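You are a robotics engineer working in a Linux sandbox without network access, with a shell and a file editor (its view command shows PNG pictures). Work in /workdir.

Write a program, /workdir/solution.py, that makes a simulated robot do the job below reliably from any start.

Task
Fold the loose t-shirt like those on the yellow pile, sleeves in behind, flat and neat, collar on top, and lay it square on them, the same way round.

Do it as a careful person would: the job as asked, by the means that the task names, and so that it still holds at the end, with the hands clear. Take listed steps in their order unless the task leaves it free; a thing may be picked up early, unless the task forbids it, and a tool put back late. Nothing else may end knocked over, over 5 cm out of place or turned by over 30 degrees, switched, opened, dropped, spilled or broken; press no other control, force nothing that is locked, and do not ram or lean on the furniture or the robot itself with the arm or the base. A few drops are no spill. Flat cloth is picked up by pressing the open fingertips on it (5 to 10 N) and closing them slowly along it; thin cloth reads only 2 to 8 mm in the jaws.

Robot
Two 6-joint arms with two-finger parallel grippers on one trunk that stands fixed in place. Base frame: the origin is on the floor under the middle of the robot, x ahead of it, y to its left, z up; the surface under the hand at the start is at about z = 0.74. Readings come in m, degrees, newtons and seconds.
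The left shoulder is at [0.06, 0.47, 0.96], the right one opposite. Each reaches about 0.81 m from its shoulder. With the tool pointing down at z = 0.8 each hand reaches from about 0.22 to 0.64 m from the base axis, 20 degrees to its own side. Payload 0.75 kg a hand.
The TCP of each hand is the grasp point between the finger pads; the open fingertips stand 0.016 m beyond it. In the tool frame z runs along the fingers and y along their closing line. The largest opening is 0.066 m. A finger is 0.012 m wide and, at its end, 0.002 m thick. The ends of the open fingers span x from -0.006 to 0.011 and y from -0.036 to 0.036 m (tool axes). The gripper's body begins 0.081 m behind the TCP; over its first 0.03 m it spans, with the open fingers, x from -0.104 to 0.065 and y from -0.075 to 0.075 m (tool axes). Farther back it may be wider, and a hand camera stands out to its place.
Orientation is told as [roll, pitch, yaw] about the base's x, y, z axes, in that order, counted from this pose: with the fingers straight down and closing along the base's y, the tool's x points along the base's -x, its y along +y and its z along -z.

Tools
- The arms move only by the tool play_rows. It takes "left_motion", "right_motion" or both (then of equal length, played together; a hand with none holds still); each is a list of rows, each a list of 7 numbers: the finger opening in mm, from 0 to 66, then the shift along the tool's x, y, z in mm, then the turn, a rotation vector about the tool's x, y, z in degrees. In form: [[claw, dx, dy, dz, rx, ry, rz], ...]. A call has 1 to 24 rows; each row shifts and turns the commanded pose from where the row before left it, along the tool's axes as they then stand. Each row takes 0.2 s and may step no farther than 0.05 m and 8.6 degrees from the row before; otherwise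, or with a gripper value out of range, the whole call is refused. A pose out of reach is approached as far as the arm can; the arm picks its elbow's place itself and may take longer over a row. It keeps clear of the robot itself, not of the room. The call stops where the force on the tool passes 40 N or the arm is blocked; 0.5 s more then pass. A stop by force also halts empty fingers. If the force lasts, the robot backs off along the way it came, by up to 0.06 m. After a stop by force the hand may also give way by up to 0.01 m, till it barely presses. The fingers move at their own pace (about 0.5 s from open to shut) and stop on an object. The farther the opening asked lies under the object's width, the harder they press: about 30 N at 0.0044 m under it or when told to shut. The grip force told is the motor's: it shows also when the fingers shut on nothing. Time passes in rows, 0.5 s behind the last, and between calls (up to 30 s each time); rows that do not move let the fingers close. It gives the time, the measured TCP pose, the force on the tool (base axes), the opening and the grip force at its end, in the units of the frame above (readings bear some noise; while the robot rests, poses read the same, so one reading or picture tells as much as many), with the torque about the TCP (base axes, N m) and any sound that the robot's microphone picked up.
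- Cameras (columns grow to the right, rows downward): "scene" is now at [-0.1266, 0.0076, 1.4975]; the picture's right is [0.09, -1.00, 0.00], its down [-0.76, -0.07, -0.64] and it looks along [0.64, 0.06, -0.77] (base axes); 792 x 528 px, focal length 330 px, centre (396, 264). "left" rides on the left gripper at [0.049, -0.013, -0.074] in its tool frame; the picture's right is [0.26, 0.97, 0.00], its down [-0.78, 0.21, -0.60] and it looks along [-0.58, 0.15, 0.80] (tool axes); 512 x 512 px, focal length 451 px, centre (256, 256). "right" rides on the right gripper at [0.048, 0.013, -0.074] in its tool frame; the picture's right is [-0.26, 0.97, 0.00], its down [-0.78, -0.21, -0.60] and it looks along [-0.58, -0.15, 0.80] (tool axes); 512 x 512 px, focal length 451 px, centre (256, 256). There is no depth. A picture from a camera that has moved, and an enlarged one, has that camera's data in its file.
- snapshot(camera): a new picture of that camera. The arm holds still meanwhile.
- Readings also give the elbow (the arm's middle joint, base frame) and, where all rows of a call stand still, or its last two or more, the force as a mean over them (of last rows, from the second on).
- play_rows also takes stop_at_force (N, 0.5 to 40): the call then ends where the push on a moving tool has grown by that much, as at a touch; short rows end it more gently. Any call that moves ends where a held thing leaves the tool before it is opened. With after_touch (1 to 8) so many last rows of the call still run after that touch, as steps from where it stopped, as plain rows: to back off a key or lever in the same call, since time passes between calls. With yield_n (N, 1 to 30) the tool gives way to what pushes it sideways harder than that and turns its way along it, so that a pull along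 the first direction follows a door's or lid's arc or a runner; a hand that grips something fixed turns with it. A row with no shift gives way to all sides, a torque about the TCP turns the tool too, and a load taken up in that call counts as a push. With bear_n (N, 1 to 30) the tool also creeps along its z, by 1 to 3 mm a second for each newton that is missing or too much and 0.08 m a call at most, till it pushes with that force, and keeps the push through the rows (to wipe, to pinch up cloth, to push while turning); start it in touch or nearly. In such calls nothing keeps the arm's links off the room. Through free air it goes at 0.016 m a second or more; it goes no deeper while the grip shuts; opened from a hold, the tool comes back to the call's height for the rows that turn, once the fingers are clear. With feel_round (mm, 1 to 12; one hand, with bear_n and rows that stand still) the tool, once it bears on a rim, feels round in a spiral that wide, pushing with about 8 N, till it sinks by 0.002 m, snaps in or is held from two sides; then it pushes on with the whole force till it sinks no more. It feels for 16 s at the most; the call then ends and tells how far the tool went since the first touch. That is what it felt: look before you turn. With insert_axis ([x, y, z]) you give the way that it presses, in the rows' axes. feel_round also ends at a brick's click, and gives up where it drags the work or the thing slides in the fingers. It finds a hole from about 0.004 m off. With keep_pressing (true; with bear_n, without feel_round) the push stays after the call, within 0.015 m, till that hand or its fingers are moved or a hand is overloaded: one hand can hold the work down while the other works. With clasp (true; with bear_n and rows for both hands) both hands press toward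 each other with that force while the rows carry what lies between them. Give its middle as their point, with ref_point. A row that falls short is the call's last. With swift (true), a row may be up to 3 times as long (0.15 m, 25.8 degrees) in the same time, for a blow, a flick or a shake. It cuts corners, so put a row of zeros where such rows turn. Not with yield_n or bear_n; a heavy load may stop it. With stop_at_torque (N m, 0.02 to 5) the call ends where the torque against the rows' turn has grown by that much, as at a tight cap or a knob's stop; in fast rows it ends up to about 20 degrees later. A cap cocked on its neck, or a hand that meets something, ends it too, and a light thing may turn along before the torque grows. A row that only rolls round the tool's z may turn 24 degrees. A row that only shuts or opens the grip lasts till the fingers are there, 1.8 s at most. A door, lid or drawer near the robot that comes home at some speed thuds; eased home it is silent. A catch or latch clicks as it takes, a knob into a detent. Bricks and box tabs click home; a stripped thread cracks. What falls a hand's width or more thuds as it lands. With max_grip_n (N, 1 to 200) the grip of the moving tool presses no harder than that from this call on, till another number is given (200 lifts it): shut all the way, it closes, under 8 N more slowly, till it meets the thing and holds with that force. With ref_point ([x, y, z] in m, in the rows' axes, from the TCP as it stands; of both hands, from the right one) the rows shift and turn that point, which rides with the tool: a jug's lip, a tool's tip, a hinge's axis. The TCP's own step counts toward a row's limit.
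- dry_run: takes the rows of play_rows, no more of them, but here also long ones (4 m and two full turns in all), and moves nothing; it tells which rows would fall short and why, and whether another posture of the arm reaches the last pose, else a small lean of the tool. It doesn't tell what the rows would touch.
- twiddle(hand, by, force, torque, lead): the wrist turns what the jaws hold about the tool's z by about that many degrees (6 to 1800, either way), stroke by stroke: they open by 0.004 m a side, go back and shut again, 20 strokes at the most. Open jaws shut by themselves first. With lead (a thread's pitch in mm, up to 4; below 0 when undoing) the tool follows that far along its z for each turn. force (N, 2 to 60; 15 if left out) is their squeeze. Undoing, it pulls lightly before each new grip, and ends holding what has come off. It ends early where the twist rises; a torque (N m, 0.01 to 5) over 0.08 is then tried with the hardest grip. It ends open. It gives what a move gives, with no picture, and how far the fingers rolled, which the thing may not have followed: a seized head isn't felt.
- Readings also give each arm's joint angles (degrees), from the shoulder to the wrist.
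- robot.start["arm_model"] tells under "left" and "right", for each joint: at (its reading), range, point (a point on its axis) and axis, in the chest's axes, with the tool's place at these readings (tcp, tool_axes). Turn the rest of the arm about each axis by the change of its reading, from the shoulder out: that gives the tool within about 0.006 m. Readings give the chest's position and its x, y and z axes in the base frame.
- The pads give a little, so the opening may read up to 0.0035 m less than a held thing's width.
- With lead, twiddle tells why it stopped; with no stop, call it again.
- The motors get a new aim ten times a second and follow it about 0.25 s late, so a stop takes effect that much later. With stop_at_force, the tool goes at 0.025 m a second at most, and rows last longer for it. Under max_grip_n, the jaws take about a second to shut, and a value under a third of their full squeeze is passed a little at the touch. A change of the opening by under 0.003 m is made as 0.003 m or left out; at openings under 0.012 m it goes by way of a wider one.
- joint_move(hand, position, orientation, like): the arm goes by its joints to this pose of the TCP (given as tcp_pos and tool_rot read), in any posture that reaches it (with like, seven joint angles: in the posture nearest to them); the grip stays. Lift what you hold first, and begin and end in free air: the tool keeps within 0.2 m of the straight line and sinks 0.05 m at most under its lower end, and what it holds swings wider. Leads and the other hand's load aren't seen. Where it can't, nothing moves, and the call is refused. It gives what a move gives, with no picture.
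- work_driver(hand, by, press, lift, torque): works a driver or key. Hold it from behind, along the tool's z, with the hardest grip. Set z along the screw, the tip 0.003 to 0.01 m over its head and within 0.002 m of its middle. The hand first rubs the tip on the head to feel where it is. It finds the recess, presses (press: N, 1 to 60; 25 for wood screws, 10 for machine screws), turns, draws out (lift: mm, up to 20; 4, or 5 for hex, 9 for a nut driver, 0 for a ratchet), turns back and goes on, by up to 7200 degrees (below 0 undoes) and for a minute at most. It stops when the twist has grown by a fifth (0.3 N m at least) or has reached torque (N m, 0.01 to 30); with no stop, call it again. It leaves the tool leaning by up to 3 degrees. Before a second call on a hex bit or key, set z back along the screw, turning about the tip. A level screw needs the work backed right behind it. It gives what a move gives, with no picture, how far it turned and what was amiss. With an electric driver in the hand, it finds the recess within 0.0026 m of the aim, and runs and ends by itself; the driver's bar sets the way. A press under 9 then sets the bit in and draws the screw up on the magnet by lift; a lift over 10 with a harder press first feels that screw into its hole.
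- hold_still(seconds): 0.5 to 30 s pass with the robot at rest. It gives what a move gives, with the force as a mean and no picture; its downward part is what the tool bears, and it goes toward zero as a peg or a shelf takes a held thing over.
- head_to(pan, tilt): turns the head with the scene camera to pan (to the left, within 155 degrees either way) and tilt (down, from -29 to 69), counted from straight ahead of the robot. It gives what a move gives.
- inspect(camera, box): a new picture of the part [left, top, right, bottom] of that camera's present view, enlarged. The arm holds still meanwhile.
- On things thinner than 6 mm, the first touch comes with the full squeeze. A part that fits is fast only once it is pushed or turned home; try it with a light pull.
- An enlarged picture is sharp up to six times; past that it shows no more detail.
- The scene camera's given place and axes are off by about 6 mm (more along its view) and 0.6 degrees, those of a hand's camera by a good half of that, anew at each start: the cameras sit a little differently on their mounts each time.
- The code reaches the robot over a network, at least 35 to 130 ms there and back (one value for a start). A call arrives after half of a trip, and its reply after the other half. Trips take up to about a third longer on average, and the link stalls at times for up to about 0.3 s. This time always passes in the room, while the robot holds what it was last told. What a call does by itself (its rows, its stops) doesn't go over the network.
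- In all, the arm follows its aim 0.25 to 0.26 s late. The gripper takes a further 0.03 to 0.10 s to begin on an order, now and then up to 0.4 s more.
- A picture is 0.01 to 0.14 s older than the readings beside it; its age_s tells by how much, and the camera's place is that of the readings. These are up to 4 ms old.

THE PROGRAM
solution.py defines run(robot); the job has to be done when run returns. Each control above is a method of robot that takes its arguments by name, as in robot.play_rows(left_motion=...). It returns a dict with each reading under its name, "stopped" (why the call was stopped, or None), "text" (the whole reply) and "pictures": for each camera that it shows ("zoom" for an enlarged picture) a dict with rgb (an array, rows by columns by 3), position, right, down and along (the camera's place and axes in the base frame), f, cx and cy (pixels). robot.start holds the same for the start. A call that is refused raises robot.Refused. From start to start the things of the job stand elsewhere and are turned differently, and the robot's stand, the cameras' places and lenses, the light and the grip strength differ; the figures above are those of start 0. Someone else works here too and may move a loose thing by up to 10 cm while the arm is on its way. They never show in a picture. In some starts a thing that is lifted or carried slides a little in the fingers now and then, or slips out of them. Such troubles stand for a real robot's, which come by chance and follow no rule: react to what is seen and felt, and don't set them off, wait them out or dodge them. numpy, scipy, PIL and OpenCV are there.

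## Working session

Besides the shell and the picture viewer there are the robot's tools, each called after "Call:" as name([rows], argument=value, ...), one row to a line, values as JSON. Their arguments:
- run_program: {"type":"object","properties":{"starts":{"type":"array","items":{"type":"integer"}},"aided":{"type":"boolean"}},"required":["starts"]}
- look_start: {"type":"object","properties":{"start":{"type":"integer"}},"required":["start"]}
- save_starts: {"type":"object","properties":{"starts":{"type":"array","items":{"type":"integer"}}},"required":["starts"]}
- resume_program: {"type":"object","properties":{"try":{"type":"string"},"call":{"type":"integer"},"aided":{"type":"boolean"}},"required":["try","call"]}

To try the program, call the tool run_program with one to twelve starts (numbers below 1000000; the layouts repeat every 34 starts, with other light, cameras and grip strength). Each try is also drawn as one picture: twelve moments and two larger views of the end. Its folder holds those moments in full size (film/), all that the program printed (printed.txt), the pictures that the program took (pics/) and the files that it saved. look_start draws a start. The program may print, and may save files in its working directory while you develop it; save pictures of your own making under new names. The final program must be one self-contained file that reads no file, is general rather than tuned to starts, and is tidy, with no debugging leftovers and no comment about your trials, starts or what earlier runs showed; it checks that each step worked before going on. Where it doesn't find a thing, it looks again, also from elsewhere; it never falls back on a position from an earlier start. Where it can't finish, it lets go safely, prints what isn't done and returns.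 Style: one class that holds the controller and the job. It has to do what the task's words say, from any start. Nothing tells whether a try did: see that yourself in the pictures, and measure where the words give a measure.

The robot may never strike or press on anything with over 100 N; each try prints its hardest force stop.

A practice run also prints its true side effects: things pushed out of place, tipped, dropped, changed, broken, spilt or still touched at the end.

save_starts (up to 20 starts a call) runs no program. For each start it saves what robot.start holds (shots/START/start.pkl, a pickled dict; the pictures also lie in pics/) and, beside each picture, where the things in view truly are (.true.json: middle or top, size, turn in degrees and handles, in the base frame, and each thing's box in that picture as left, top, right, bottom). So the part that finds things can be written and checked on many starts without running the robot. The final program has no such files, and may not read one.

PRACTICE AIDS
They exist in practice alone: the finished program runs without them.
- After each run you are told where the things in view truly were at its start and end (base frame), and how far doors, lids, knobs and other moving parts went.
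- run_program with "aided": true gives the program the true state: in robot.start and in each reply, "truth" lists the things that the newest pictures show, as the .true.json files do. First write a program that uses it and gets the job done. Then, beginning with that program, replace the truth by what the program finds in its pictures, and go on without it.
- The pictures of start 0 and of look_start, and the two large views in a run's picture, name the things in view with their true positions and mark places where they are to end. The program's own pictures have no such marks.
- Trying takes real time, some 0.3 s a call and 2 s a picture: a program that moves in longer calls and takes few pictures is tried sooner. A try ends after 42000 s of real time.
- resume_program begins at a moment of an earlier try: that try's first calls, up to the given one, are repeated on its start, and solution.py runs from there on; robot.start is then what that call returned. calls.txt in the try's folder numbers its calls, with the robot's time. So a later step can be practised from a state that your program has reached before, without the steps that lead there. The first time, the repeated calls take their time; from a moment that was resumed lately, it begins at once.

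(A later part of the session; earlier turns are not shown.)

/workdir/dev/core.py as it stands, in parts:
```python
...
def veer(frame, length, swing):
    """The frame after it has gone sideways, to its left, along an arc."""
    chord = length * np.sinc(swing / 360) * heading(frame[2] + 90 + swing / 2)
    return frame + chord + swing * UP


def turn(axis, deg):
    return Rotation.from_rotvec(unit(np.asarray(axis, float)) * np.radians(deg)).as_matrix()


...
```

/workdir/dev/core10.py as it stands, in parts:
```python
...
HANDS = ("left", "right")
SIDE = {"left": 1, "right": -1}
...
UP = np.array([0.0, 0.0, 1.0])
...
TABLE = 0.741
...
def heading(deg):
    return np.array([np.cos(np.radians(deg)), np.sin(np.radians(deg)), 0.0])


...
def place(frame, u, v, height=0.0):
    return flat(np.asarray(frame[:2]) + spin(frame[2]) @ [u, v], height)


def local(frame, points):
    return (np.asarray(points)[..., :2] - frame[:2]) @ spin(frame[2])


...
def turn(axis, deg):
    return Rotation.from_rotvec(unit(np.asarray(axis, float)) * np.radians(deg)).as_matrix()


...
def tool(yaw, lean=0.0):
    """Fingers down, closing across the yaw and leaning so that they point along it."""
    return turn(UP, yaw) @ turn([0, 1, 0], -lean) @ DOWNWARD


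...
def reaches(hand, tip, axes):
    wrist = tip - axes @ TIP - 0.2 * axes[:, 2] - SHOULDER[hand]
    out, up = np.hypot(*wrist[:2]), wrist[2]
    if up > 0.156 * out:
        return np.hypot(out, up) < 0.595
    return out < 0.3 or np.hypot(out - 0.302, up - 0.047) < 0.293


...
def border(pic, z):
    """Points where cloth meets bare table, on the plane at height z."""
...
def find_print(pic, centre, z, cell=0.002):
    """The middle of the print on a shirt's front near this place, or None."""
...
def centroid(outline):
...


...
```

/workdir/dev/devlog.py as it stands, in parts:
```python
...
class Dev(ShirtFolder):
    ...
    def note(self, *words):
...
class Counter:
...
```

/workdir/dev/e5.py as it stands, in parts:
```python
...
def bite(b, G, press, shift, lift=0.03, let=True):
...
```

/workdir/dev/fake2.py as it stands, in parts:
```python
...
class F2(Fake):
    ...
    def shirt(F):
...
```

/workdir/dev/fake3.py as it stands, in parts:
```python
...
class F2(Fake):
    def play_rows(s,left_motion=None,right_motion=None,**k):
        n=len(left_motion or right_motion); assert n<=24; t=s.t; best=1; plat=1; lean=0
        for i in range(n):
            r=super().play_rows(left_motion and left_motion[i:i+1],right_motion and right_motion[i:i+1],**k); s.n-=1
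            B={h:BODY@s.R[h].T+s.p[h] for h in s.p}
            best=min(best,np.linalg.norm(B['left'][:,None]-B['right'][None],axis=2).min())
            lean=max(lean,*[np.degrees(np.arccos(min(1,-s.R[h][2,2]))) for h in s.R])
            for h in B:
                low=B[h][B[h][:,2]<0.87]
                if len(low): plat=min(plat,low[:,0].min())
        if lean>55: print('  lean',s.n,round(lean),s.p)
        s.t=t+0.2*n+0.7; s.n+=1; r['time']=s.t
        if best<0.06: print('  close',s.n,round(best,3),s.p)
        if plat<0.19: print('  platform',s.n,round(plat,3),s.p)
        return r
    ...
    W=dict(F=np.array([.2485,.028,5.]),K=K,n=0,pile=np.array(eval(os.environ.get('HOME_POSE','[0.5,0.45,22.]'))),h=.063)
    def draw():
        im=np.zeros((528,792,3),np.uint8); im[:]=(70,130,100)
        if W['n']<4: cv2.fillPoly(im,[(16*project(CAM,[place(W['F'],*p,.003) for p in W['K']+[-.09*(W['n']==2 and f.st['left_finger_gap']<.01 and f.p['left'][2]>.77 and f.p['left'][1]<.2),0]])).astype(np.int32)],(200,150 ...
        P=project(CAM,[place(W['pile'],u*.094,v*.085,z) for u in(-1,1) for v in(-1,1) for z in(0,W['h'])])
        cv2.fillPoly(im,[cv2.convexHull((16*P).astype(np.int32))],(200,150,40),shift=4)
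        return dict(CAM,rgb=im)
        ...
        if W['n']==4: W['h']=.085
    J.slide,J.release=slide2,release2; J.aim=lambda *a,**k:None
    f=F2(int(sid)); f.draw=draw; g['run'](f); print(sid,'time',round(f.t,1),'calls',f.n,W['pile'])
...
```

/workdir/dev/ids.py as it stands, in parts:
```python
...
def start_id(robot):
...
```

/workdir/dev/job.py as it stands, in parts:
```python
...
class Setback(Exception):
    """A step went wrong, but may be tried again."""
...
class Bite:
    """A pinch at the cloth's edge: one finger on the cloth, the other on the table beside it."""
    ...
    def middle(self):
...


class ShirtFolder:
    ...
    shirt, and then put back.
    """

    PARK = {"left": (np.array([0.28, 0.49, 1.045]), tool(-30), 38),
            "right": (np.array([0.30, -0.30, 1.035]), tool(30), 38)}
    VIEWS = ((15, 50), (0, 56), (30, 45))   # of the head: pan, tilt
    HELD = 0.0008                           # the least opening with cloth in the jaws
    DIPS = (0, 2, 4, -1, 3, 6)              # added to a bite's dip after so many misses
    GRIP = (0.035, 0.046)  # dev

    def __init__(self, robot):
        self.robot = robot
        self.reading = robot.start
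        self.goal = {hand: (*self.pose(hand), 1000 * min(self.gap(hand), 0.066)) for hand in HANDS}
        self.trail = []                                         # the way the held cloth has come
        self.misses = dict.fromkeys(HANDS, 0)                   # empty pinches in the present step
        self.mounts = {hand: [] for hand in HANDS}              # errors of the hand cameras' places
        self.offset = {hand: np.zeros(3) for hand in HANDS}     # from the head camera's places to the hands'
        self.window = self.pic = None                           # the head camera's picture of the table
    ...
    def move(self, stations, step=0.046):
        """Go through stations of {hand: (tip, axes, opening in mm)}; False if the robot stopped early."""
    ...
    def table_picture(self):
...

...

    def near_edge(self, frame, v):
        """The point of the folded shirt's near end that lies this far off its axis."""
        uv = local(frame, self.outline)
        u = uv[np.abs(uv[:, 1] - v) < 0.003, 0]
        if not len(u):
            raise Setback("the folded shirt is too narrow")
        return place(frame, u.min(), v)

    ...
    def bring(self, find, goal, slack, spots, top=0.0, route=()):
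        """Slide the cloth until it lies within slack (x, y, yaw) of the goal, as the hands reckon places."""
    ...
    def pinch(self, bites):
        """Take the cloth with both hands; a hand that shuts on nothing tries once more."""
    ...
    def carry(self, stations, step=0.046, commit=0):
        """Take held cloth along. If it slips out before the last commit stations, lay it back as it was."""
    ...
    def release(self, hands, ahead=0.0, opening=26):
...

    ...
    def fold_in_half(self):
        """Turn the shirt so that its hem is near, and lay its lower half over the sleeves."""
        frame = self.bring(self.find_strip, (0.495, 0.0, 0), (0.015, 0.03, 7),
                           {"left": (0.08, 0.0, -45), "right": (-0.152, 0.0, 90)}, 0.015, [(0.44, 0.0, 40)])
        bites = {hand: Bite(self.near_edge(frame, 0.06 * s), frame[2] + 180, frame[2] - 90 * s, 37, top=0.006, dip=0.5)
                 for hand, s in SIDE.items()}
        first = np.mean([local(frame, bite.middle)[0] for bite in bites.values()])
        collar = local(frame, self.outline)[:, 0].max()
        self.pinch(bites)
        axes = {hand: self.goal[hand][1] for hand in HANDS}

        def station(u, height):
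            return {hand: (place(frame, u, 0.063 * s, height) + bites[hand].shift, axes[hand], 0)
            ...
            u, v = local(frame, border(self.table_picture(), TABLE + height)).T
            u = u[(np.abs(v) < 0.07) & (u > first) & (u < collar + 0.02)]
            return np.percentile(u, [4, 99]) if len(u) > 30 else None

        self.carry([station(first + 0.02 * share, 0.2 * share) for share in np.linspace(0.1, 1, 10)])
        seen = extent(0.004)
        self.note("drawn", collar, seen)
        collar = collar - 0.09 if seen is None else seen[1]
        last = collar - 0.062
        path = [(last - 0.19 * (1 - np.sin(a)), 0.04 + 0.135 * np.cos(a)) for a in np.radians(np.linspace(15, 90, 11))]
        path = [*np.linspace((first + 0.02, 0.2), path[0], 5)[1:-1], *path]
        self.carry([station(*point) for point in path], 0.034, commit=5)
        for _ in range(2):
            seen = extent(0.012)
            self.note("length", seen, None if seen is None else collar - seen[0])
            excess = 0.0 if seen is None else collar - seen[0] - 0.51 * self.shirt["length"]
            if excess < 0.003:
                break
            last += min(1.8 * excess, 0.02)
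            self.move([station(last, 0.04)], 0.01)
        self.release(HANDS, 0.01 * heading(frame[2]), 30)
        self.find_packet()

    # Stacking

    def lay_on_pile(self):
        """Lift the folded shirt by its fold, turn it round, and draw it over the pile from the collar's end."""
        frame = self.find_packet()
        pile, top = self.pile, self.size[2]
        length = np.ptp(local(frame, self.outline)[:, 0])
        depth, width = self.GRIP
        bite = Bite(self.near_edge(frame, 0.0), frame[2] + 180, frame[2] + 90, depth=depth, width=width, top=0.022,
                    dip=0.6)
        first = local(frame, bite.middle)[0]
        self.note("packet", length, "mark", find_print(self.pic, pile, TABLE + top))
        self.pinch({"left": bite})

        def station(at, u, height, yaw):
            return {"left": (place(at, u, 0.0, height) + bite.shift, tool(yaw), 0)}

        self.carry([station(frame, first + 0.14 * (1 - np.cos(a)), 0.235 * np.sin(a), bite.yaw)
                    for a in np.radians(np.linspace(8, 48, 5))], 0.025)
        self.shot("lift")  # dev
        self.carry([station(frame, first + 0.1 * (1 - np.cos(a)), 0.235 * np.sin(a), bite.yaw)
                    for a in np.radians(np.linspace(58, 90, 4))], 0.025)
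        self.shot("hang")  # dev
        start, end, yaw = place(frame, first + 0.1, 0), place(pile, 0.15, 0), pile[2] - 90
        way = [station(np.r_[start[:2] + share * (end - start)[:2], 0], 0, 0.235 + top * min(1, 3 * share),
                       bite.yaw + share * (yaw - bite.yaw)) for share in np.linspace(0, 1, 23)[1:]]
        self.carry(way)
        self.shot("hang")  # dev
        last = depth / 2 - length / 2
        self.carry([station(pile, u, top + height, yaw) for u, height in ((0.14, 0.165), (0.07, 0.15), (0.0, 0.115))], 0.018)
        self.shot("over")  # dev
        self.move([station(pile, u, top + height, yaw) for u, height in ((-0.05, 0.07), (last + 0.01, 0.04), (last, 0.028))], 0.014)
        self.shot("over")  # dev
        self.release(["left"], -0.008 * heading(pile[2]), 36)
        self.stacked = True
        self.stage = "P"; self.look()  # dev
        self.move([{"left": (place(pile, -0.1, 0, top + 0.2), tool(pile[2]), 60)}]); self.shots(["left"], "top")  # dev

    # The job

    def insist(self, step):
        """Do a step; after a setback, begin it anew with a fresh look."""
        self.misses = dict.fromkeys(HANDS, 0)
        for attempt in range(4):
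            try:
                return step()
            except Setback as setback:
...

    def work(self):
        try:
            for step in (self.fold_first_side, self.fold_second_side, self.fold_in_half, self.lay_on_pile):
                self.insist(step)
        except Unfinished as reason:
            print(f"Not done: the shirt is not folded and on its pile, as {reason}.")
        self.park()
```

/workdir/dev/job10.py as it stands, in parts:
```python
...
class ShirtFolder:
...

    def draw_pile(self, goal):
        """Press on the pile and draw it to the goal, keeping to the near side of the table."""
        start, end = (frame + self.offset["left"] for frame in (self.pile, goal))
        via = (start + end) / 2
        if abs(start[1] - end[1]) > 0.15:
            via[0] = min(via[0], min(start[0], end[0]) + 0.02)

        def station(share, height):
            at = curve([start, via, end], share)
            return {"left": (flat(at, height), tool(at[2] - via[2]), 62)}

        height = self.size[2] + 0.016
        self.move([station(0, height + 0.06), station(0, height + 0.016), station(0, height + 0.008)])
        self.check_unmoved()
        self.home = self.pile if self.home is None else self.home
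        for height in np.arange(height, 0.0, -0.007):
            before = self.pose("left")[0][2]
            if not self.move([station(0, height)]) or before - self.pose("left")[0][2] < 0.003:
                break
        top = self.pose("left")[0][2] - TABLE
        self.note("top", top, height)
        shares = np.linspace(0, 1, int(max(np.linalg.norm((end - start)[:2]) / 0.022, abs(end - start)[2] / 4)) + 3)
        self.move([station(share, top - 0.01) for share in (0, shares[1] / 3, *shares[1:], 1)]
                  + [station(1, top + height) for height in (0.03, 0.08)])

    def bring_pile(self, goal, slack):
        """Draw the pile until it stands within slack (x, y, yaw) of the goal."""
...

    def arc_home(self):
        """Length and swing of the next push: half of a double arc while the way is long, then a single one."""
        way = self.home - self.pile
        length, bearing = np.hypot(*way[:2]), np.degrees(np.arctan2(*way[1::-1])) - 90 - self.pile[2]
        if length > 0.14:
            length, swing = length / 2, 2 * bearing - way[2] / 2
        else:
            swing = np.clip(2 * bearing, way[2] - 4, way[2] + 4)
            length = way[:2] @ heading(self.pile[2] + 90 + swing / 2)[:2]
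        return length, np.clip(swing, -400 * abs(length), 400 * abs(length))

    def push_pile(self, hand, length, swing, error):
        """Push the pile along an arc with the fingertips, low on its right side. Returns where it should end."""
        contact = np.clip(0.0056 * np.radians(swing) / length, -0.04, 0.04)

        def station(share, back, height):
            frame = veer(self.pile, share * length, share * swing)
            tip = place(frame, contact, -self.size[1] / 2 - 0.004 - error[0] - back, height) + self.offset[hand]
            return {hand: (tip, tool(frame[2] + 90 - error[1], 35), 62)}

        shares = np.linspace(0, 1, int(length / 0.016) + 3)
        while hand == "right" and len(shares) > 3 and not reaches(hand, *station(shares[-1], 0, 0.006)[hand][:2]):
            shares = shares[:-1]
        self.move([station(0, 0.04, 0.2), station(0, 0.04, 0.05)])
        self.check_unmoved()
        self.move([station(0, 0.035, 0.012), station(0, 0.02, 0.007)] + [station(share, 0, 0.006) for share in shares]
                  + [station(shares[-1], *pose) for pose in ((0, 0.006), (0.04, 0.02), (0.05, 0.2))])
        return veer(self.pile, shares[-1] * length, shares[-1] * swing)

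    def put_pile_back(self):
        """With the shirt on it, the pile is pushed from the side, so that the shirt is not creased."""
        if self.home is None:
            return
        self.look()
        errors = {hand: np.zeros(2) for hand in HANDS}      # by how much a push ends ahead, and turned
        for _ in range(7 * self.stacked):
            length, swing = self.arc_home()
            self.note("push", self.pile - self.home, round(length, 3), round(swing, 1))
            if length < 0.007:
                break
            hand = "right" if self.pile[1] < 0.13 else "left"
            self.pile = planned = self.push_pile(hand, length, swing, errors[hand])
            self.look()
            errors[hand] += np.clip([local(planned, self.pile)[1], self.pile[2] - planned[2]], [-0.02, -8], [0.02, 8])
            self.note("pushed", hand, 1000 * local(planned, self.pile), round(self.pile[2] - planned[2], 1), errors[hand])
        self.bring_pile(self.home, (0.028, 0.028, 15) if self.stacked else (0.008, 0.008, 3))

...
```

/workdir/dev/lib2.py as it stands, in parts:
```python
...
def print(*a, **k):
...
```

```bash
cd /workdir/dev; grep -l -i "force" ../runs/011_start*/log.txt; for s in 19 12; do grep -B8 -A3 "^top" ../runs/011_start$s/log.txt | grep -v -E "truth|piles" | cut -c1-200; done; grep -n -i -B3 -A1 "force" ../runs/011_start17/log.txt | cut -c1-260; grep -A14 "step lay_on" ../runs/011_start12/log.txt | grep -v -E "truth|piles" | cut -c1-200
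```

```text
../runs/011_start10/log.txt
../runs/011_start17/log.txt
moved 1 917
  #133 n=1 l:[0.505 0.45  0.828] e=[5 1 8] F=[1 1 2] g=62.2 
  #134 n=1 l:[0.503 0.45  0.82 ] e=[4 1 7] F=[1 0 3] g=62.2 
  #135 n=1 l:[0.504 0.45  0.812] e=[4 1 7] F=[1 0 2] g=62.2 
  #136 n=1 l:[0.503 0.45  0.807] e=[3 1 8] F=[ 2 -1  2] g=62.2 
  #137 n=1 l:[0.502 0.45  0.801] e=[ 3  1 10] F=[1 0 4] g=62.2 
  #138 n=1 l:[0.504 0.449 0.798] e=[ 4  0 13] F=[-1  1 12] g=62.2 
  #139 n=1 l:[0.505 0.448 0.795] e=[ 6  0 18] F=[-6  1 20] g=61.9 
top 0.05441580516681388 0.03644451385551961
  #140 n=24 l:[0.355 0.021 0.799] e=[11  3 13] F=[-4 10  9] g=61.7 
  #141 n=5 l:[0.344 0.005 0.856] e=[  2   7 -20] F=[ 0  1 -3] g=62.2 
  #142 n=13 l:[0.279 0.49  1.038] e=[-1  0 -7] F=[ 1  0 -3] g=38.2 r:[ 0.301 -0.303  1.031] e=[ 1 -3 -4] F=[2 1 0] g=38.2 
== v68 Lhover call=130 t=186 real=4564
moved 1 900
  #131 n=1 l:[0.502 0.517 0.824] e=[ 1 -2  5] F=[1 1 2] g=61.7 
  #132 n=1 l:[0.503 0.517 0.816] e=[ 2 -3  5] F=[1 0 1] g=61.7 
  #133 n=1 l:[0.502 0.517 0.81 ] e=[ 1 -3  5] F=[2 0 2] g=61.7 
  #134 n=1 l:[0.502 0.517 0.802] e=[ 1 -3  4] F=[1 0 2] g=61.7 
  #135 n=1 l:[0.503 0.517 0.798] e=[ 2 -3  7] F=[2 1 2] g=61.7 
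  #136 n=1 l:[0.504 0.517 0.795] e=[ 3 -3 11] F=[-3  1 16] g=61.6 
top 0.054441118247826825 0.042947561825070396
  #137 n=24 l:[0.353 0.09  0.796] e=[ 5  3 11] F=[-3  8  7] g=61.3 
  #138 n=7 l:[0.34  0.033 0.857] e=[ -1   5 -18] F=[ 0  2 -2] g=61.7 
  #139 n=12 l:[0.279 0.489 1.038] e=[-1 -1 -7] F=[ 0  0 -3] g=37.7 r:[ 0.3   -0.297  1.032] e=[ 0  3 -3] F=[1 1 0] g=37.9 
209-moved 0 973
210-aim left False 59 [1.5 4. ] [ 8.7 -5. ] 9.8 1.0
211-aim right False 62 [12. 16.] [ 9.5 -1.2] -5.2 0.89
212:  #104 n=5 l:[0.304 0.068 0.75 ] e=[ 1 -4 13] F=[-3  3  6] g=62.3 r:[ 0.324 -0.081  0.753] e=[ 2  3 17] F=[-3 -6  9] g=58.3 ['stopped in row 5 (right hand): the force on the tool passed its limit at 41 N (the readings are from after the stop); the commande
213-aim left True 56 [ 1.5 10.1] [10.2  3.2] 9.4 1.0
--
382-  #198 n=12 r:[ 0.335 -0.122  0.8  ] e=[4 3 9] F=[1 1 2] g=61.9 
383-== v95 Phover call=199 t=272 real=5359
384-moved 0 562
385:  #200 n=24 r:[ 0.336 -0.095  0.753] e=[   4 -197 -143] F=[-2 -3  6] g=63.0 ['stopped in row 5 (right hand): the force on the tool passed its limit at 45 N (the readings are from after the stop); the commanded pose is now the measured one']
386-  #201 n=11 l:[0.277 0.492 1.043] e=[-3  2 -2] F=[-1  0 -2] g=38.5 r:[ 0.299 -0.302  1.027] e=[-1 -2 -8] F=[ 0  0 -4] g=37.4 
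#### step lay_on_pile
  #122 n=2 l:[0.283 0.49  1.044] e=[ 3  0 -1] F=[ 5 -1  2] g=39.1 r:[ 0.304 -0.298  1.031] e=[ 4  2 -4] F=[4 3 1] g=38.6 
== v65 Llook call=123 t=174 real=4443
pile [ 0.497  0.51  -2.674] [0.189 0.167 0.062]
folded [ 0.513 -0.005 -0.351] [ -99.8   90.  -112.1  -90.1  120.   -88.4   91.9   88.5]
bring [-0.122 -0.001 -0.351]
  #124 n=10 r:[0.473 0.004 0.797] e=[ 3  5 11] F=[2 1 1] g=63.6 
== v66 Lhover call=125 t=177 real=4451
moved 0 817
  #126 n=13 r:[0.589 0.001 0.798] e=[ -3   1 -28] F=[-2 -1 -2] g=63.6 
  #127 n=12 l:[0.281 0.49  1.044] e=[ 1  0 -1] F=[2 0 1] g=39.1 r:[ 0.302 -0.294  1.031] e=[ 2  6 -4] F=[5 2 2] g=37.9 
== v67 Llook call=128 t=183 real=4557
```

```bash
cd /workdir/dev; cp job.py job11.py; python3 - <<'E'
s=open('job.py').read(); old=open('job10.py').read()
s=s.replace('''    GRIP = (0.035, 0.046)  # dev
''','''    GRIP = (0.035, 0.046)  # dev
    TURN = 0  # dev
''')
s=s.replace('''    def near_edge(self, frame, v):
        """The point of the folded shirt's near end that lies this far off its axis."""''','''    def end_point(self, frame, v):
        """The point of the folded shirt's lower end that lies this far off its axis."""''').replace('self.near_edge(','self.end_point(')
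s=s.replace("last = collar - 0.062","last = collar - 0.078").replace('0.51 * self.shirt["length"]','0.525 * self.shirt["length"]')
a=s.index('    # Stacking'); b=s.index('    # The job')
draw=old[old.index('    def draw_pile'):old.index('    def lay_on_pile')]
back=old[old.index('    def arc_home'):old.index('    # The job')]
back=back.replace("-400 * abs(length), 400 * abs(length)","-560 * abs(length), 560 * abs(length)")
back=back.replace("[station(0, 0.035, 0.012), station(0, 0.02, 0.007)] + [station(share, 0, 0.006) for share in shares]\n                  + [",
 "[station(0, *pose) for pose in ((0.04, 0.028), (0.036, 0.016), (0.03, 0.01), (0.018, 0.007))]\n                  + [station(share, 0, 0.006) for share in shares]\n                  + [")
back=back.replace('''            hand = "right" if self.pile[1] < 0.13 else "left"
''','''            begin = place(self.pile, 0, -self.size[1] / 2 - 0.03)
            hand = "left" if reaches("left", begin, tool(self.pile[2] + 90, 35)) else "right"
''')
new='''    def turn_round(self):
        """Turn the folded shirt so that its fold is far, and take it to the right of the middle."""
        goal = (0.425, -0.055, 180)
        if self.TURN == 1:  # dev
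            self.bring(self.find_packet, (0.45, -0.02, 90), (0.04, 0.04, 20), {"left": (0.065, 0.06, -100), "right": (-0.07, -0.06, 10)}, 0.025)  # dev
            return self.bring(self.find_packet, goal, (0.012, 0.02, 6), {"left": (0.065, -0.06, -190), "right": (-0.07, 0.06, -80)}, 0.025)  # dev
        return self.bring(self.find_packet, goal, (0.012, 0.02, 6), {"right": (-0.01, 0.0, -112)}, 0.025,
                          [(0.40, -0.07, 0)])

    # Stacking

'''+draw+'''    def lay_on_pile(self):
        """Lift the folded shirt by its fold, and draw it, front up, over the collar end of the pile beside it."""
        frame = self.turn_round()
        before = centroid(self.outline)
        self.bring_pile(np.r_[place(frame, 0.085, -0.245)[:2], 0.0], (0.012, 0.02, 7))
        if np.linalg.norm(centroid(self.outline) - before) > 0.008:
            raise Setback("things keep being moved")
        pile, top = self.pile, self.size[2]
        depth, width = self.GRIP
        bites = {hand: Bite(self.end_point(frame, -0.062 * s), frame[2] - 180, frame[2] - 180 - 90 * s, 37, depth, width,
                            top=0.022, dip=0.6) for hand, s in SIDE.items()}
        fold = np.r_[np.mean([bite.middle for bite in bites.values()], 0)[:2], frame[2] - 180]
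        self.pinch(bites)
        axes = {hand: self.goal[hand][1] for hand in HANDS}

        def station(at, u, height):
            return {hand: (place(at, u, 0.065 * s, height) + bites[hand].shift, turn(UP, at[2] - fold[2]) @ axes[hand], 0)
                    for hand, s in SIDE.items()}

        self.carry([station(fold, -0.025 * share, 0.12 * share) for share in np.linspace(0.15, 1, 6)], 0.025)
        self.shot("lift")  # dev
        self.carry([station(fold, -0.025, 0.245)], 0.025)
        self.shot("hang")  # dev
        self.carry([station(pile, 0.15, 0.245)], 0.025)
        self.shot("hang")  # dev
        self.move([station(pile, 0.07, top + 0.142), station(pile, 0.03, top + 0.12)], 0.016)
        self.shot("over")  # dev
        at, u, low = pile.copy(), -0.075, top + 0.028
        self.move([station(at, -0.03, top + 0.09), station(at, u, low + 0.012)], 0.016)
        for _ in range(3):
            pic = self.table_picture()
            along, across = local(pile, border(pic, TABLE + top + 0.012)).T
            far = along[(along > 0.05) & (along < 0.2) & (np.abs(across) < 0.07)]
            mark = find_print(pic, pile, TABLE + top + 0.03)
            miss = [-(np.median(far) if len(far) > 20 else 0.11) - u + 0.018, 0 if mark is None else -local(pile, mark)[1]]
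            self.note("miss", len(far), 1000 * np.median(far), "u", 1000 * u, 1000 * np.array(miss))
            u += np.clip(miss[0] / 2, -0.03, 0)
            at[:2] = place(at, 0, np.clip(miss[1], -0.02, 0.02))[:2]
            self.move([station(at, u, low)], 0.008)
            if miss[0] > -0.012 and abs(miss[1]) < 0.008:
                break
        self.release(HANDS, -0.008 * heading(pile[2]), 36)
        self.stacked, self.size = True, self.size + [0.0, 0.0, 0.025]

'''+back
s=s[:a]+new+s[b:]
s=s[:s.index('    def work(self):')]+old[old.index('    def work(self):'):]
open('job.py','w').write(s)
E
cat > e12.py <<'E'
def run(robot):
    sid = start_id(robot); job = Dev(Counter(robot))
    job.TURN = int(sid % 3 == 1)
    job.GRIP = ((0.035, 0.046), (0.028, 0.040))[sid % 2]
    job.note('start', sid, job.TURN, job.GRIP)
    try: job.work()
    except Exception: job.note(traceback.format_exc())
E
cat fake2.py 2>/dev/null | tail -25; ls
```

```text
    J=g['ShirtFolder']; place=g['place']; look=J.look; fp=J.find_pile
    def rect(frame,u0,u1,v=0.094):
        K=[place(frame,*p)[:2] for p in((u0,v),(u0,-v),(u1,-v),(u1,v),(u0,v))]
        return np.vstack([np.linspace(a,b,100) for a,b in zip(K,K[1:])])
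    def shirt(F):
        half=[(0,0),(0,.166),(.263,.166),(.254,.205),(.346,.254),(.404,.155),(.45,.052),(.434,0)]
        K=[place(F,*p)[:2] for p in half+[(u,-v) for u,v in half[::-1]]]
        return np.vstack([np.linspace(a,b,int(np.linalg.norm(a-b)/.002)+1) for a,b in zip(K,K[1:])])
    g['border']=lambda *a:np.zeros((1,2)); g['find_print']=lambda *a:None
    def look2(s,name,near,height=0.003):
        s.park(); s.pic=s.table_picture(name)
        if name=='start': s.outline=shirt([.2485,.028,5])
        if name=='turned': s.outline=shirt([.521,-.19,90])
        if name=='side': s.outline=rect([.33,-.18,90],0,.44)
        if name=='nearer':
            o=shirt([.34,-.18,90]); o[:,0]=np.maximum(o[:,0],.34-.092); s.outline=o
        if name=='round': s.outline=rect([.272,-.01,0],0,.44)
        if name=='half': s.outline=rect([.41,-.01,0],0,.22)
        if name=='aside' or name=='fetched': s.outline=rect([.632,0,0],-.105,.105)
    HOME=np.array(eval(os.environ.get('HOME_POSE','[0.5,0.45,22.]')))
    J.look=look2; J.track=lambda s,f,k:f; J.aim=lambda *a:True
    J.find_pile=lambda s,near,size=None:(HOME if near[1]>0.4 else np.array(near,float),np.array([.185,.168,.063]))
    f=F2(int(sid)); g['run'](f); print(sid,'time',round(f.t,1),'calls',f.n)
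    log=open('log.txt').read()
    if 'Traceback' in log: print(log[log.index('Traceback'):])
cat.py
core.py
core10.py
core6.py
core8.py
core9.py
crop.py
devlog.py
devlog8.py
e1.py
e10.py
e11.py
e12.py
e2.py
e3.py
e4.py
e5.py
e6.py
e7.py
e8.py
e9.py
fake.py
fake2.py
fake3.py
geo.py
ids.py
job.py
job10.py
job11.py
job6.py
job7.py
job8.py
job9.py
lib.py
lib2.py
mont.py
rows.py
show.py
t1.py
t10.py
t11.py
t12.py
t13.py
t14.py
t15.py
t16.py
t17.py
t18.py
t19.py
t2.py
t20.py
t3.py
t4.py
t5.py
t6.py
t7.py
t8.py
t9.py
vis.py
```

```bash
cd /workdir/dev; sed -i 's/(0.065, 0.06, -100), "right": (-0.07, -0.06, 10)/(0.065, 0.06, -48), "right": (-0.07, -0.06, -48)/; s/(0.065, -0.06, -190), "right": (-0.07, 0.06, -80)/(0.065, -0.06, -138), "right": (-0.07, 0.06, -138)/' job.py
python3 - <<'E'
s=open('fake3.py').read()
s=s.replace("    J.slide,J.release=slide2,release2;","""    dp,pp=J.draw_pile,J.push_pile
    def dp2(s,goal): dp(s,goal); W['pile']=goal+rng.normal(size=3)*[.004,.004,2]; print('  drawn',W['pile'])
    def pp2(s,hand,*a):
        r=pp(s,hand,*a); W['pile']=r+rng.normal(size=3)*[.005,.005,2]; print('  push',hand,np.round(a[:2],2),W['pile']); return r
    J.draw_pile,J.push_pile=dp2,pp2
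    J.slide,J.release=slide2,release2;""")
s=s.replace("        if best<0.06:","""        for h in B:
            uv=local(W_['pile'],B[h]); k=(abs(uv[:,0])<.105)&(abs(uv[:,1])<.088)&(B[h][:,2]<.741+W_['h']+.008); k[-4:-2]=False
            if k.any(): print('  pile',s.n,h,s.p[h])
        if best<0.06:""").replace("    def draw():","    W_=W\n    def draw():")
open('fake3.py','w').write(s)
E
cat core.py job.py devlog.py ids.py e12.py > ../solution.py; python3 fake3.py 9 2>&1 | uniq | head -40; HOME_POSE='[0.4,0.44,-21.]' python3 fake3.py 1 2>&1 | uniq | head -40
```

```text
  table right [ 0.633 -0.059  0.746] 0.741
  table right [ 0.635 -0.058  0.746] 0.739
  table right [ 0.634 -0.061  0.746] 0.743
  drawn [0.33  0.208 2.785]
  lean 115 58 {'left': array([0.479, 0.286, 1.001]), 'right': array([0.47 , 0.121, 0.998])}
  lean 117 56 {'left': array([0.359, 0.281, 0.939]), 'right': array([0.365, 0.138, 0.939])}
  platform 128 0.158 {'left': array([0.266, 0.329, 0.956]), 'right': array([ 0.303, -0.298,  1.051])}
  push left [  0.15 -82.87] [  0.413   0.321 -81.042]
  platform 131 0.169 {'left': array([0.288, 0.261, 0.806]), 'right': array([ 0.303, -0.298,  1.051])}
  platform 133 0.169 {'left': array([0.42 , 0.223, 0.956]), 'right': array([ 0.303, -0.298,  1.051])}
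  push left [ 0.08 41.81] [  0.48    0.352 -34.336]
  push left [ 0.1  52.59] [ 0.494  0.446 19.54 ]
9 time 200.2 calls 141 [ 0.494  0.446 19.54 ]

  table right [ 0.633 -0.059  0.746] 0.741
  table right [ 0.635 -0.058  0.746] 0.739
  table right [ 0.634 -0.061  0.746] 0.743
  close 74 0.037 {'left': array([0.567, 0.067, 0.802]), 'right': array([ 0.438, -0.059,  0.802])}
  close 78 0.037 {'left': array([0.388, 0.054, 0.842]), 'right': array([ 0.518, -0.093,  0.842])}
  close 79 0.047 {'left': array([0.283, 0.488, 1.061]), 'right': array([ 0.303, -0.298,  1.051])}
  close 83 0.041 {'left': array([0.505, 0.053, 0.802]), 'right': array([ 0.39 , -0.086,  0.802])}
  close 87 0.041 {'left': array([0.357, 0.013, 0.842]), 'right': array([ 0.504, -0.118,  0.842])}
  close 88 0.05 {'left': array([0.283, 0.488, 1.061]), 'right': array([ 0.303, -0.298,  1.051])}
  drawn [ 0.339  0.199 -0.585]
  lean 118 57 {'left': array([0.491, 0.27 , 1.001]), 'right': array([0.481, 0.114, 0.998])}
  push left [  0.12 -17.17] [  0.355   0.32  -17.658]
  push left [ 0.13 -5.66] [  0.399   0.446 -21.342]
1 time 189.9 calls 139 [  0.399   0.446 -21.342]
```

```bash
cd /workdir/dev; python3 - <<'E'
s=open('job.py').read()
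a=s.index('    def arc_home'); b=s.index('    def push_pile')
s=s[:a]+s[b:]
s=s.replace('''        for _ in range(7 * self.stacked):
            length, swing = self.arc_home()
            self.note("push", self.pile - self.home, round(length, 3), round(swing, 1))
            if length < 0.007:
                break
''','''        for _ in range(6 * self.stacked):
            length, swing = first_arc(self.pile, self.home)
            self.note("push", self.pile - self.home, round(length, 3), round(swing, 1))
            if length < 0.01:
                break
''')
s=s.replace("np.r_[place(frame, 0.085, -0.245)[:2], 0.0], (0.012, 0.02, 7))","frame * [1, 1, 0] + [-0.077, 0.24, -10], (0.012, 0.02, 7))")
s=s.replace("frame[2] - 180 - 90 * s, 37, depth","frame[2] - 180 - 90 * s, 43, depth")
s=s.replace("station(fold, -0.025, 0.245)","station(fold, -0.025, 0.23)").replace("station(pile, 0.15, 0.245)","station(pile, 0.145, 0.23)")
open('job.py','w').write(s)
s=open('core.py').read()
s=s.replace('''def turn(axis, deg):''','''def first_arc(frame, goal):
    """Length and swing of the first of up to three gentle arcs that take a frame sideways to the goal."""
    count = min(int(np.hypot(*(goal - frame)[:2]) / 0.125) + 1, 3)

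    def misfit(x):
        end = frame
        for length, bend in x.reshape(-1, 2):
            end = veer(end, length, 560 * bend * length)
        return np.r_[(end - goal) * [1, 1, 0.001], 0.002 * x[1::2], 0.1 * np.diff(x[::2])]

    length, bend = least_squares(misfit, [0.08, 0] * count, bounds=([0, -1] * count, [0.16, 1] * count)).x[:2]
    return length, 560 * bend * length


def turn(axis, deg):''',1)
open('core.py','w').write(s)
E
cat core.py job.py devlog.py ids.py e12.py > ../solution.py; python3 fake3.py 9 2>&1 | uniq | grep -v table; HOME_POSE='[0.52,0.43,25.]' python3 fake3.py 0 2>&1 | uniq | grep -v table;  HOME_POSE='[0.38,0.51,-21.]' python3 fake3.py 1 2>&1 | uniq | grep -v -E "table|close"
```

```text
  drawn [ 0.349  0.207 -7.215]
  lean 115 56 {'left': array([0.504, 0.262, 0.985]), 'right': array([0.484, 0.114, 0.983])}
  platform 128 0.156 {'left': array([0.26 , 0.263, 0.956]), 'right': array([ 0.303, -0.298,  1.051])}
  push left [  0.1  -58.36] [  0.406   0.295 -66.078]
  platform 131 0.179 {'left': array([0.293, 0.216, 0.806]), 'right': array([ 0.303, -0.298,  1.051])}
  platform 133 0.179 {'left': array([0.407, 0.222, 0.956]), 'right': array([ 0.303, -0.298,  1.051])}
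  push left [ 0.09 25.7 ] [  0.482   0.343 -35.951]
  push left [ 0.11 55.33] [ 0.498  0.449 21.026]
9 time 199.6 calls 141 [ 0.498  0.449 21.026]

  drawn [  0.331   0.181 -10.633]
  platform 128 0.149 {'left': array([0.257, 0.264, 0.956]), 'right': array([ 0.303, -0.298,  1.051])}
  push left [  0.12 -65.3 ] [  0.409   0.266 -76.102]
  platform 131 0.165 {'left': array([0.282, 0.204, 0.806]), 'right': array([ 0.303, -0.298,  1.051])}
  platform 133 0.165 {'left': array([0.425, 0.192, 0.956]), 'right': array([ 0.303, -0.298,  1.051])}
  push left [ 0.11 33.98] [  0.509   0.318 -41.529]
  push left [ 0.12 68.16] [ 0.529  0.432 25.192]
0 time 200.8 calls 141 [ 0.529  0.432 25.192]

  drawn [  0.34    0.191 -10.585]
  push left [0.11 9.82] [ 0.348  0.297 -0.845]
  push left [ 0.11 -5.93] [ 0.353  0.412 -4.471]
  push left [  0.1 -19.1] [  0.364   0.502 -23.716]
  push left [0.01 1.3 ] [  0.368   0.516 -22.011]
1 time 213.1 calls 149 [  0.368   0.516 -22.011]
```

```bash
cd /workdir/dev; python3 - <<'E'
s=open('core.py').read()
s=s.replace('''        end = frame
        for length, bend in x.reshape(-1, 2):
            end = veer(end, length, 560 * bend * length)
        return np.r_[(end - goal) * [1, 1, 0.001], 0.002 * x[1::2], 0.1 * np.diff(x[::2])]
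''','''        end, askew = frame, []
        for length, bend in x.reshape(-1, 2):
            end = veer(end, length, 560 * bend * length)
            askew.append(0.003 * max(abs(end[2]) - 50, 0))      # leaves room for the hand that pushes
        return np.r_[(end - goal) * [1, 1, 0.001], askew, 0.002 * x[1::2], 0.1 * np.diff(x[::2])]
''')
open('core.py','w').write(s)
E
cat core.py job.py devlog.py ids.py e12.py > ../solution.py; python3 fake3.py 9 2>&1 | uniq | grep -v table; HOME_POSE='[0.52,0.43,25.]' python3 fake3.py 0 2>&1 | uniq | grep -v table
```

```text
  drawn [ 0.349  0.207 -7.215]
  lean 115 56 {'left': array([0.504, 0.262, 0.985]), 'right': array([0.484, 0.114, 0.983])}
  platform 128 0.155 {'left': array([0.249, 0.211, 0.956]), 'right': array([ 0.303, -0.298,  1.051])}
  push left [  0.08 -43.37] [  0.384   0.281 -51.083]
  platform 131 0.175 {'left': array([0.277, 0.193, 0.806]), 'right': array([ 0.303, -0.298,  1.051])}
  platform 133 0.175 {'left': array([0.352, 0.252, 0.956]), 'right': array([ 0.303, -0.298,  1.051])}
  push left [0.1  0.73] [  0.466   0.339 -45.623]
  push left [ 0.12 62.07] [ 0.495  0.45  18.144]
9 time 199.8 calls 141 [ 0.495  0.45  18.144]

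  drawn [  0.331   0.181 -10.633]
  platform 128 0.135 {'left': array([0.23 , 0.182, 0.956]), 'right': array([ 0.303, -0.298,  1.051])}
  push left [  0.07 -40.8 ] [  0.37    0.247 -51.603]
  platform 131 0.158 {'left': array([0.261, 0.16 , 0.806]), 'right': array([ 0.303, -0.298,  1.051])}
  platform 133 0.158 {'left': array([0.364, 0.24 , 0.956]), 'right': array([ 0.303, -0.298,  1.051])}
  push left [0.14 0.54] [  0.487   0.33  -50.442]
  push left [ 0.12 65.73] [ 0.525  0.437 13.94 ]
0 time 200.6 calls 141 [ 0.525  0.437 13.94 ]
```

```bash
cd /workdir/dev; python3 - <<'E'
s=open('core.py').read()
s=s.replace('''        end, askew = frame, []
''','''        end, cramped = frame, []
''').replace('''askew.append(0.003 * max(abs(end[2]) - 50, 0))      # leaves room for the hand that pushes''','''cramped.append(2 * max(0.18 - place(end, -0.04, -0.225)[0], 0))     # the pushing hand, by the trunk''').replace("0.001], askew,","0.001], cramped,")
open('core.py','w').write(s)
s=open('job.py').read()
s=s.replace("[station(0, 0.04, 0.2), station(0, 0.04, 0.05)]","[station(0, 0.033, 0.2), station(0, 0.033, 0.05)]").replace("((0.04, 0.028), (0.036, 0.016), (0.03, 0.01), (0.018, 0.007))","((0.033, 0.028), (0.031, 0.016), (0.027, 0.01), (0.016, 0.007))").replace("((0, 0.006), (0.04, 0.02), (0.05, 0.2))","((0, 0.006), (0.028, 0.02), (0.035, 0.2))")
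open('job.py','w').write(s)
E
cat core.py job.py devlog.py ids.py e12.py > ../solution.py; python3 fake3.py 9 2>&1 | uniq | grep -v table; HOME_POSE='[0.52,0.43,25.]' python3 fake3.py 0 2>&1 | uniq | grep -v table
```

```text
  drawn [ 0.349  0.207 -7.215]
  lean 115 56 {'left': array([0.504, 0.262, 0.985]), 'right': array([0.484, 0.114, 0.983])}
  platform 128 0.166 {'left': array([0.274, 0.27 , 0.956]), 'right': array([ 0.303, -0.298,  1.051])}
  push left [  0.1  -58.36] [  0.406   0.295 -66.078]
  platform 131 0.185 {'left': array([0.299, 0.219, 0.806]), 'right': array([ 0.303, -0.298,  1.051])}
  platform 133 0.185 {'left': array([0.416, 0.234, 0.956]), 'right': array([ 0.303, -0.298,  1.051])}
  push left [ 0.09 25.7 ] [  0.482   0.343 -35.951]
  push left [ 0.11 55.33] [ 0.498  0.449 21.026]
9 time 199.6 calls 141 [ 0.498  0.449 21.026]

  drawn [  0.331   0.181 -10.633]
  platform 128 0.162 {'left': array([0.272, 0.269, 0.956]), 'right': array([ 0.303, -0.298,  1.051])}
  push left [  0.12 -65.52] [  0.41    0.267 -76.324]
  platform 131 0.172 {'left': array([0.29 , 0.206, 0.806]), 'right': array([ 0.303, -0.298,  1.051])}
  platform 133 0.172 {'left': array([0.436, 0.203, 0.956]), 'right': array([ 0.303, -0.298,  1.051])}
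  push left [ 0.11 33.94] [  0.509   0.319 -41.45 ]
  push left [ 0.12 68.16] [ 0.529  0.432 25.192]
0 time 200.8 calls 141 [ 0.529  0.432 25.192]
```

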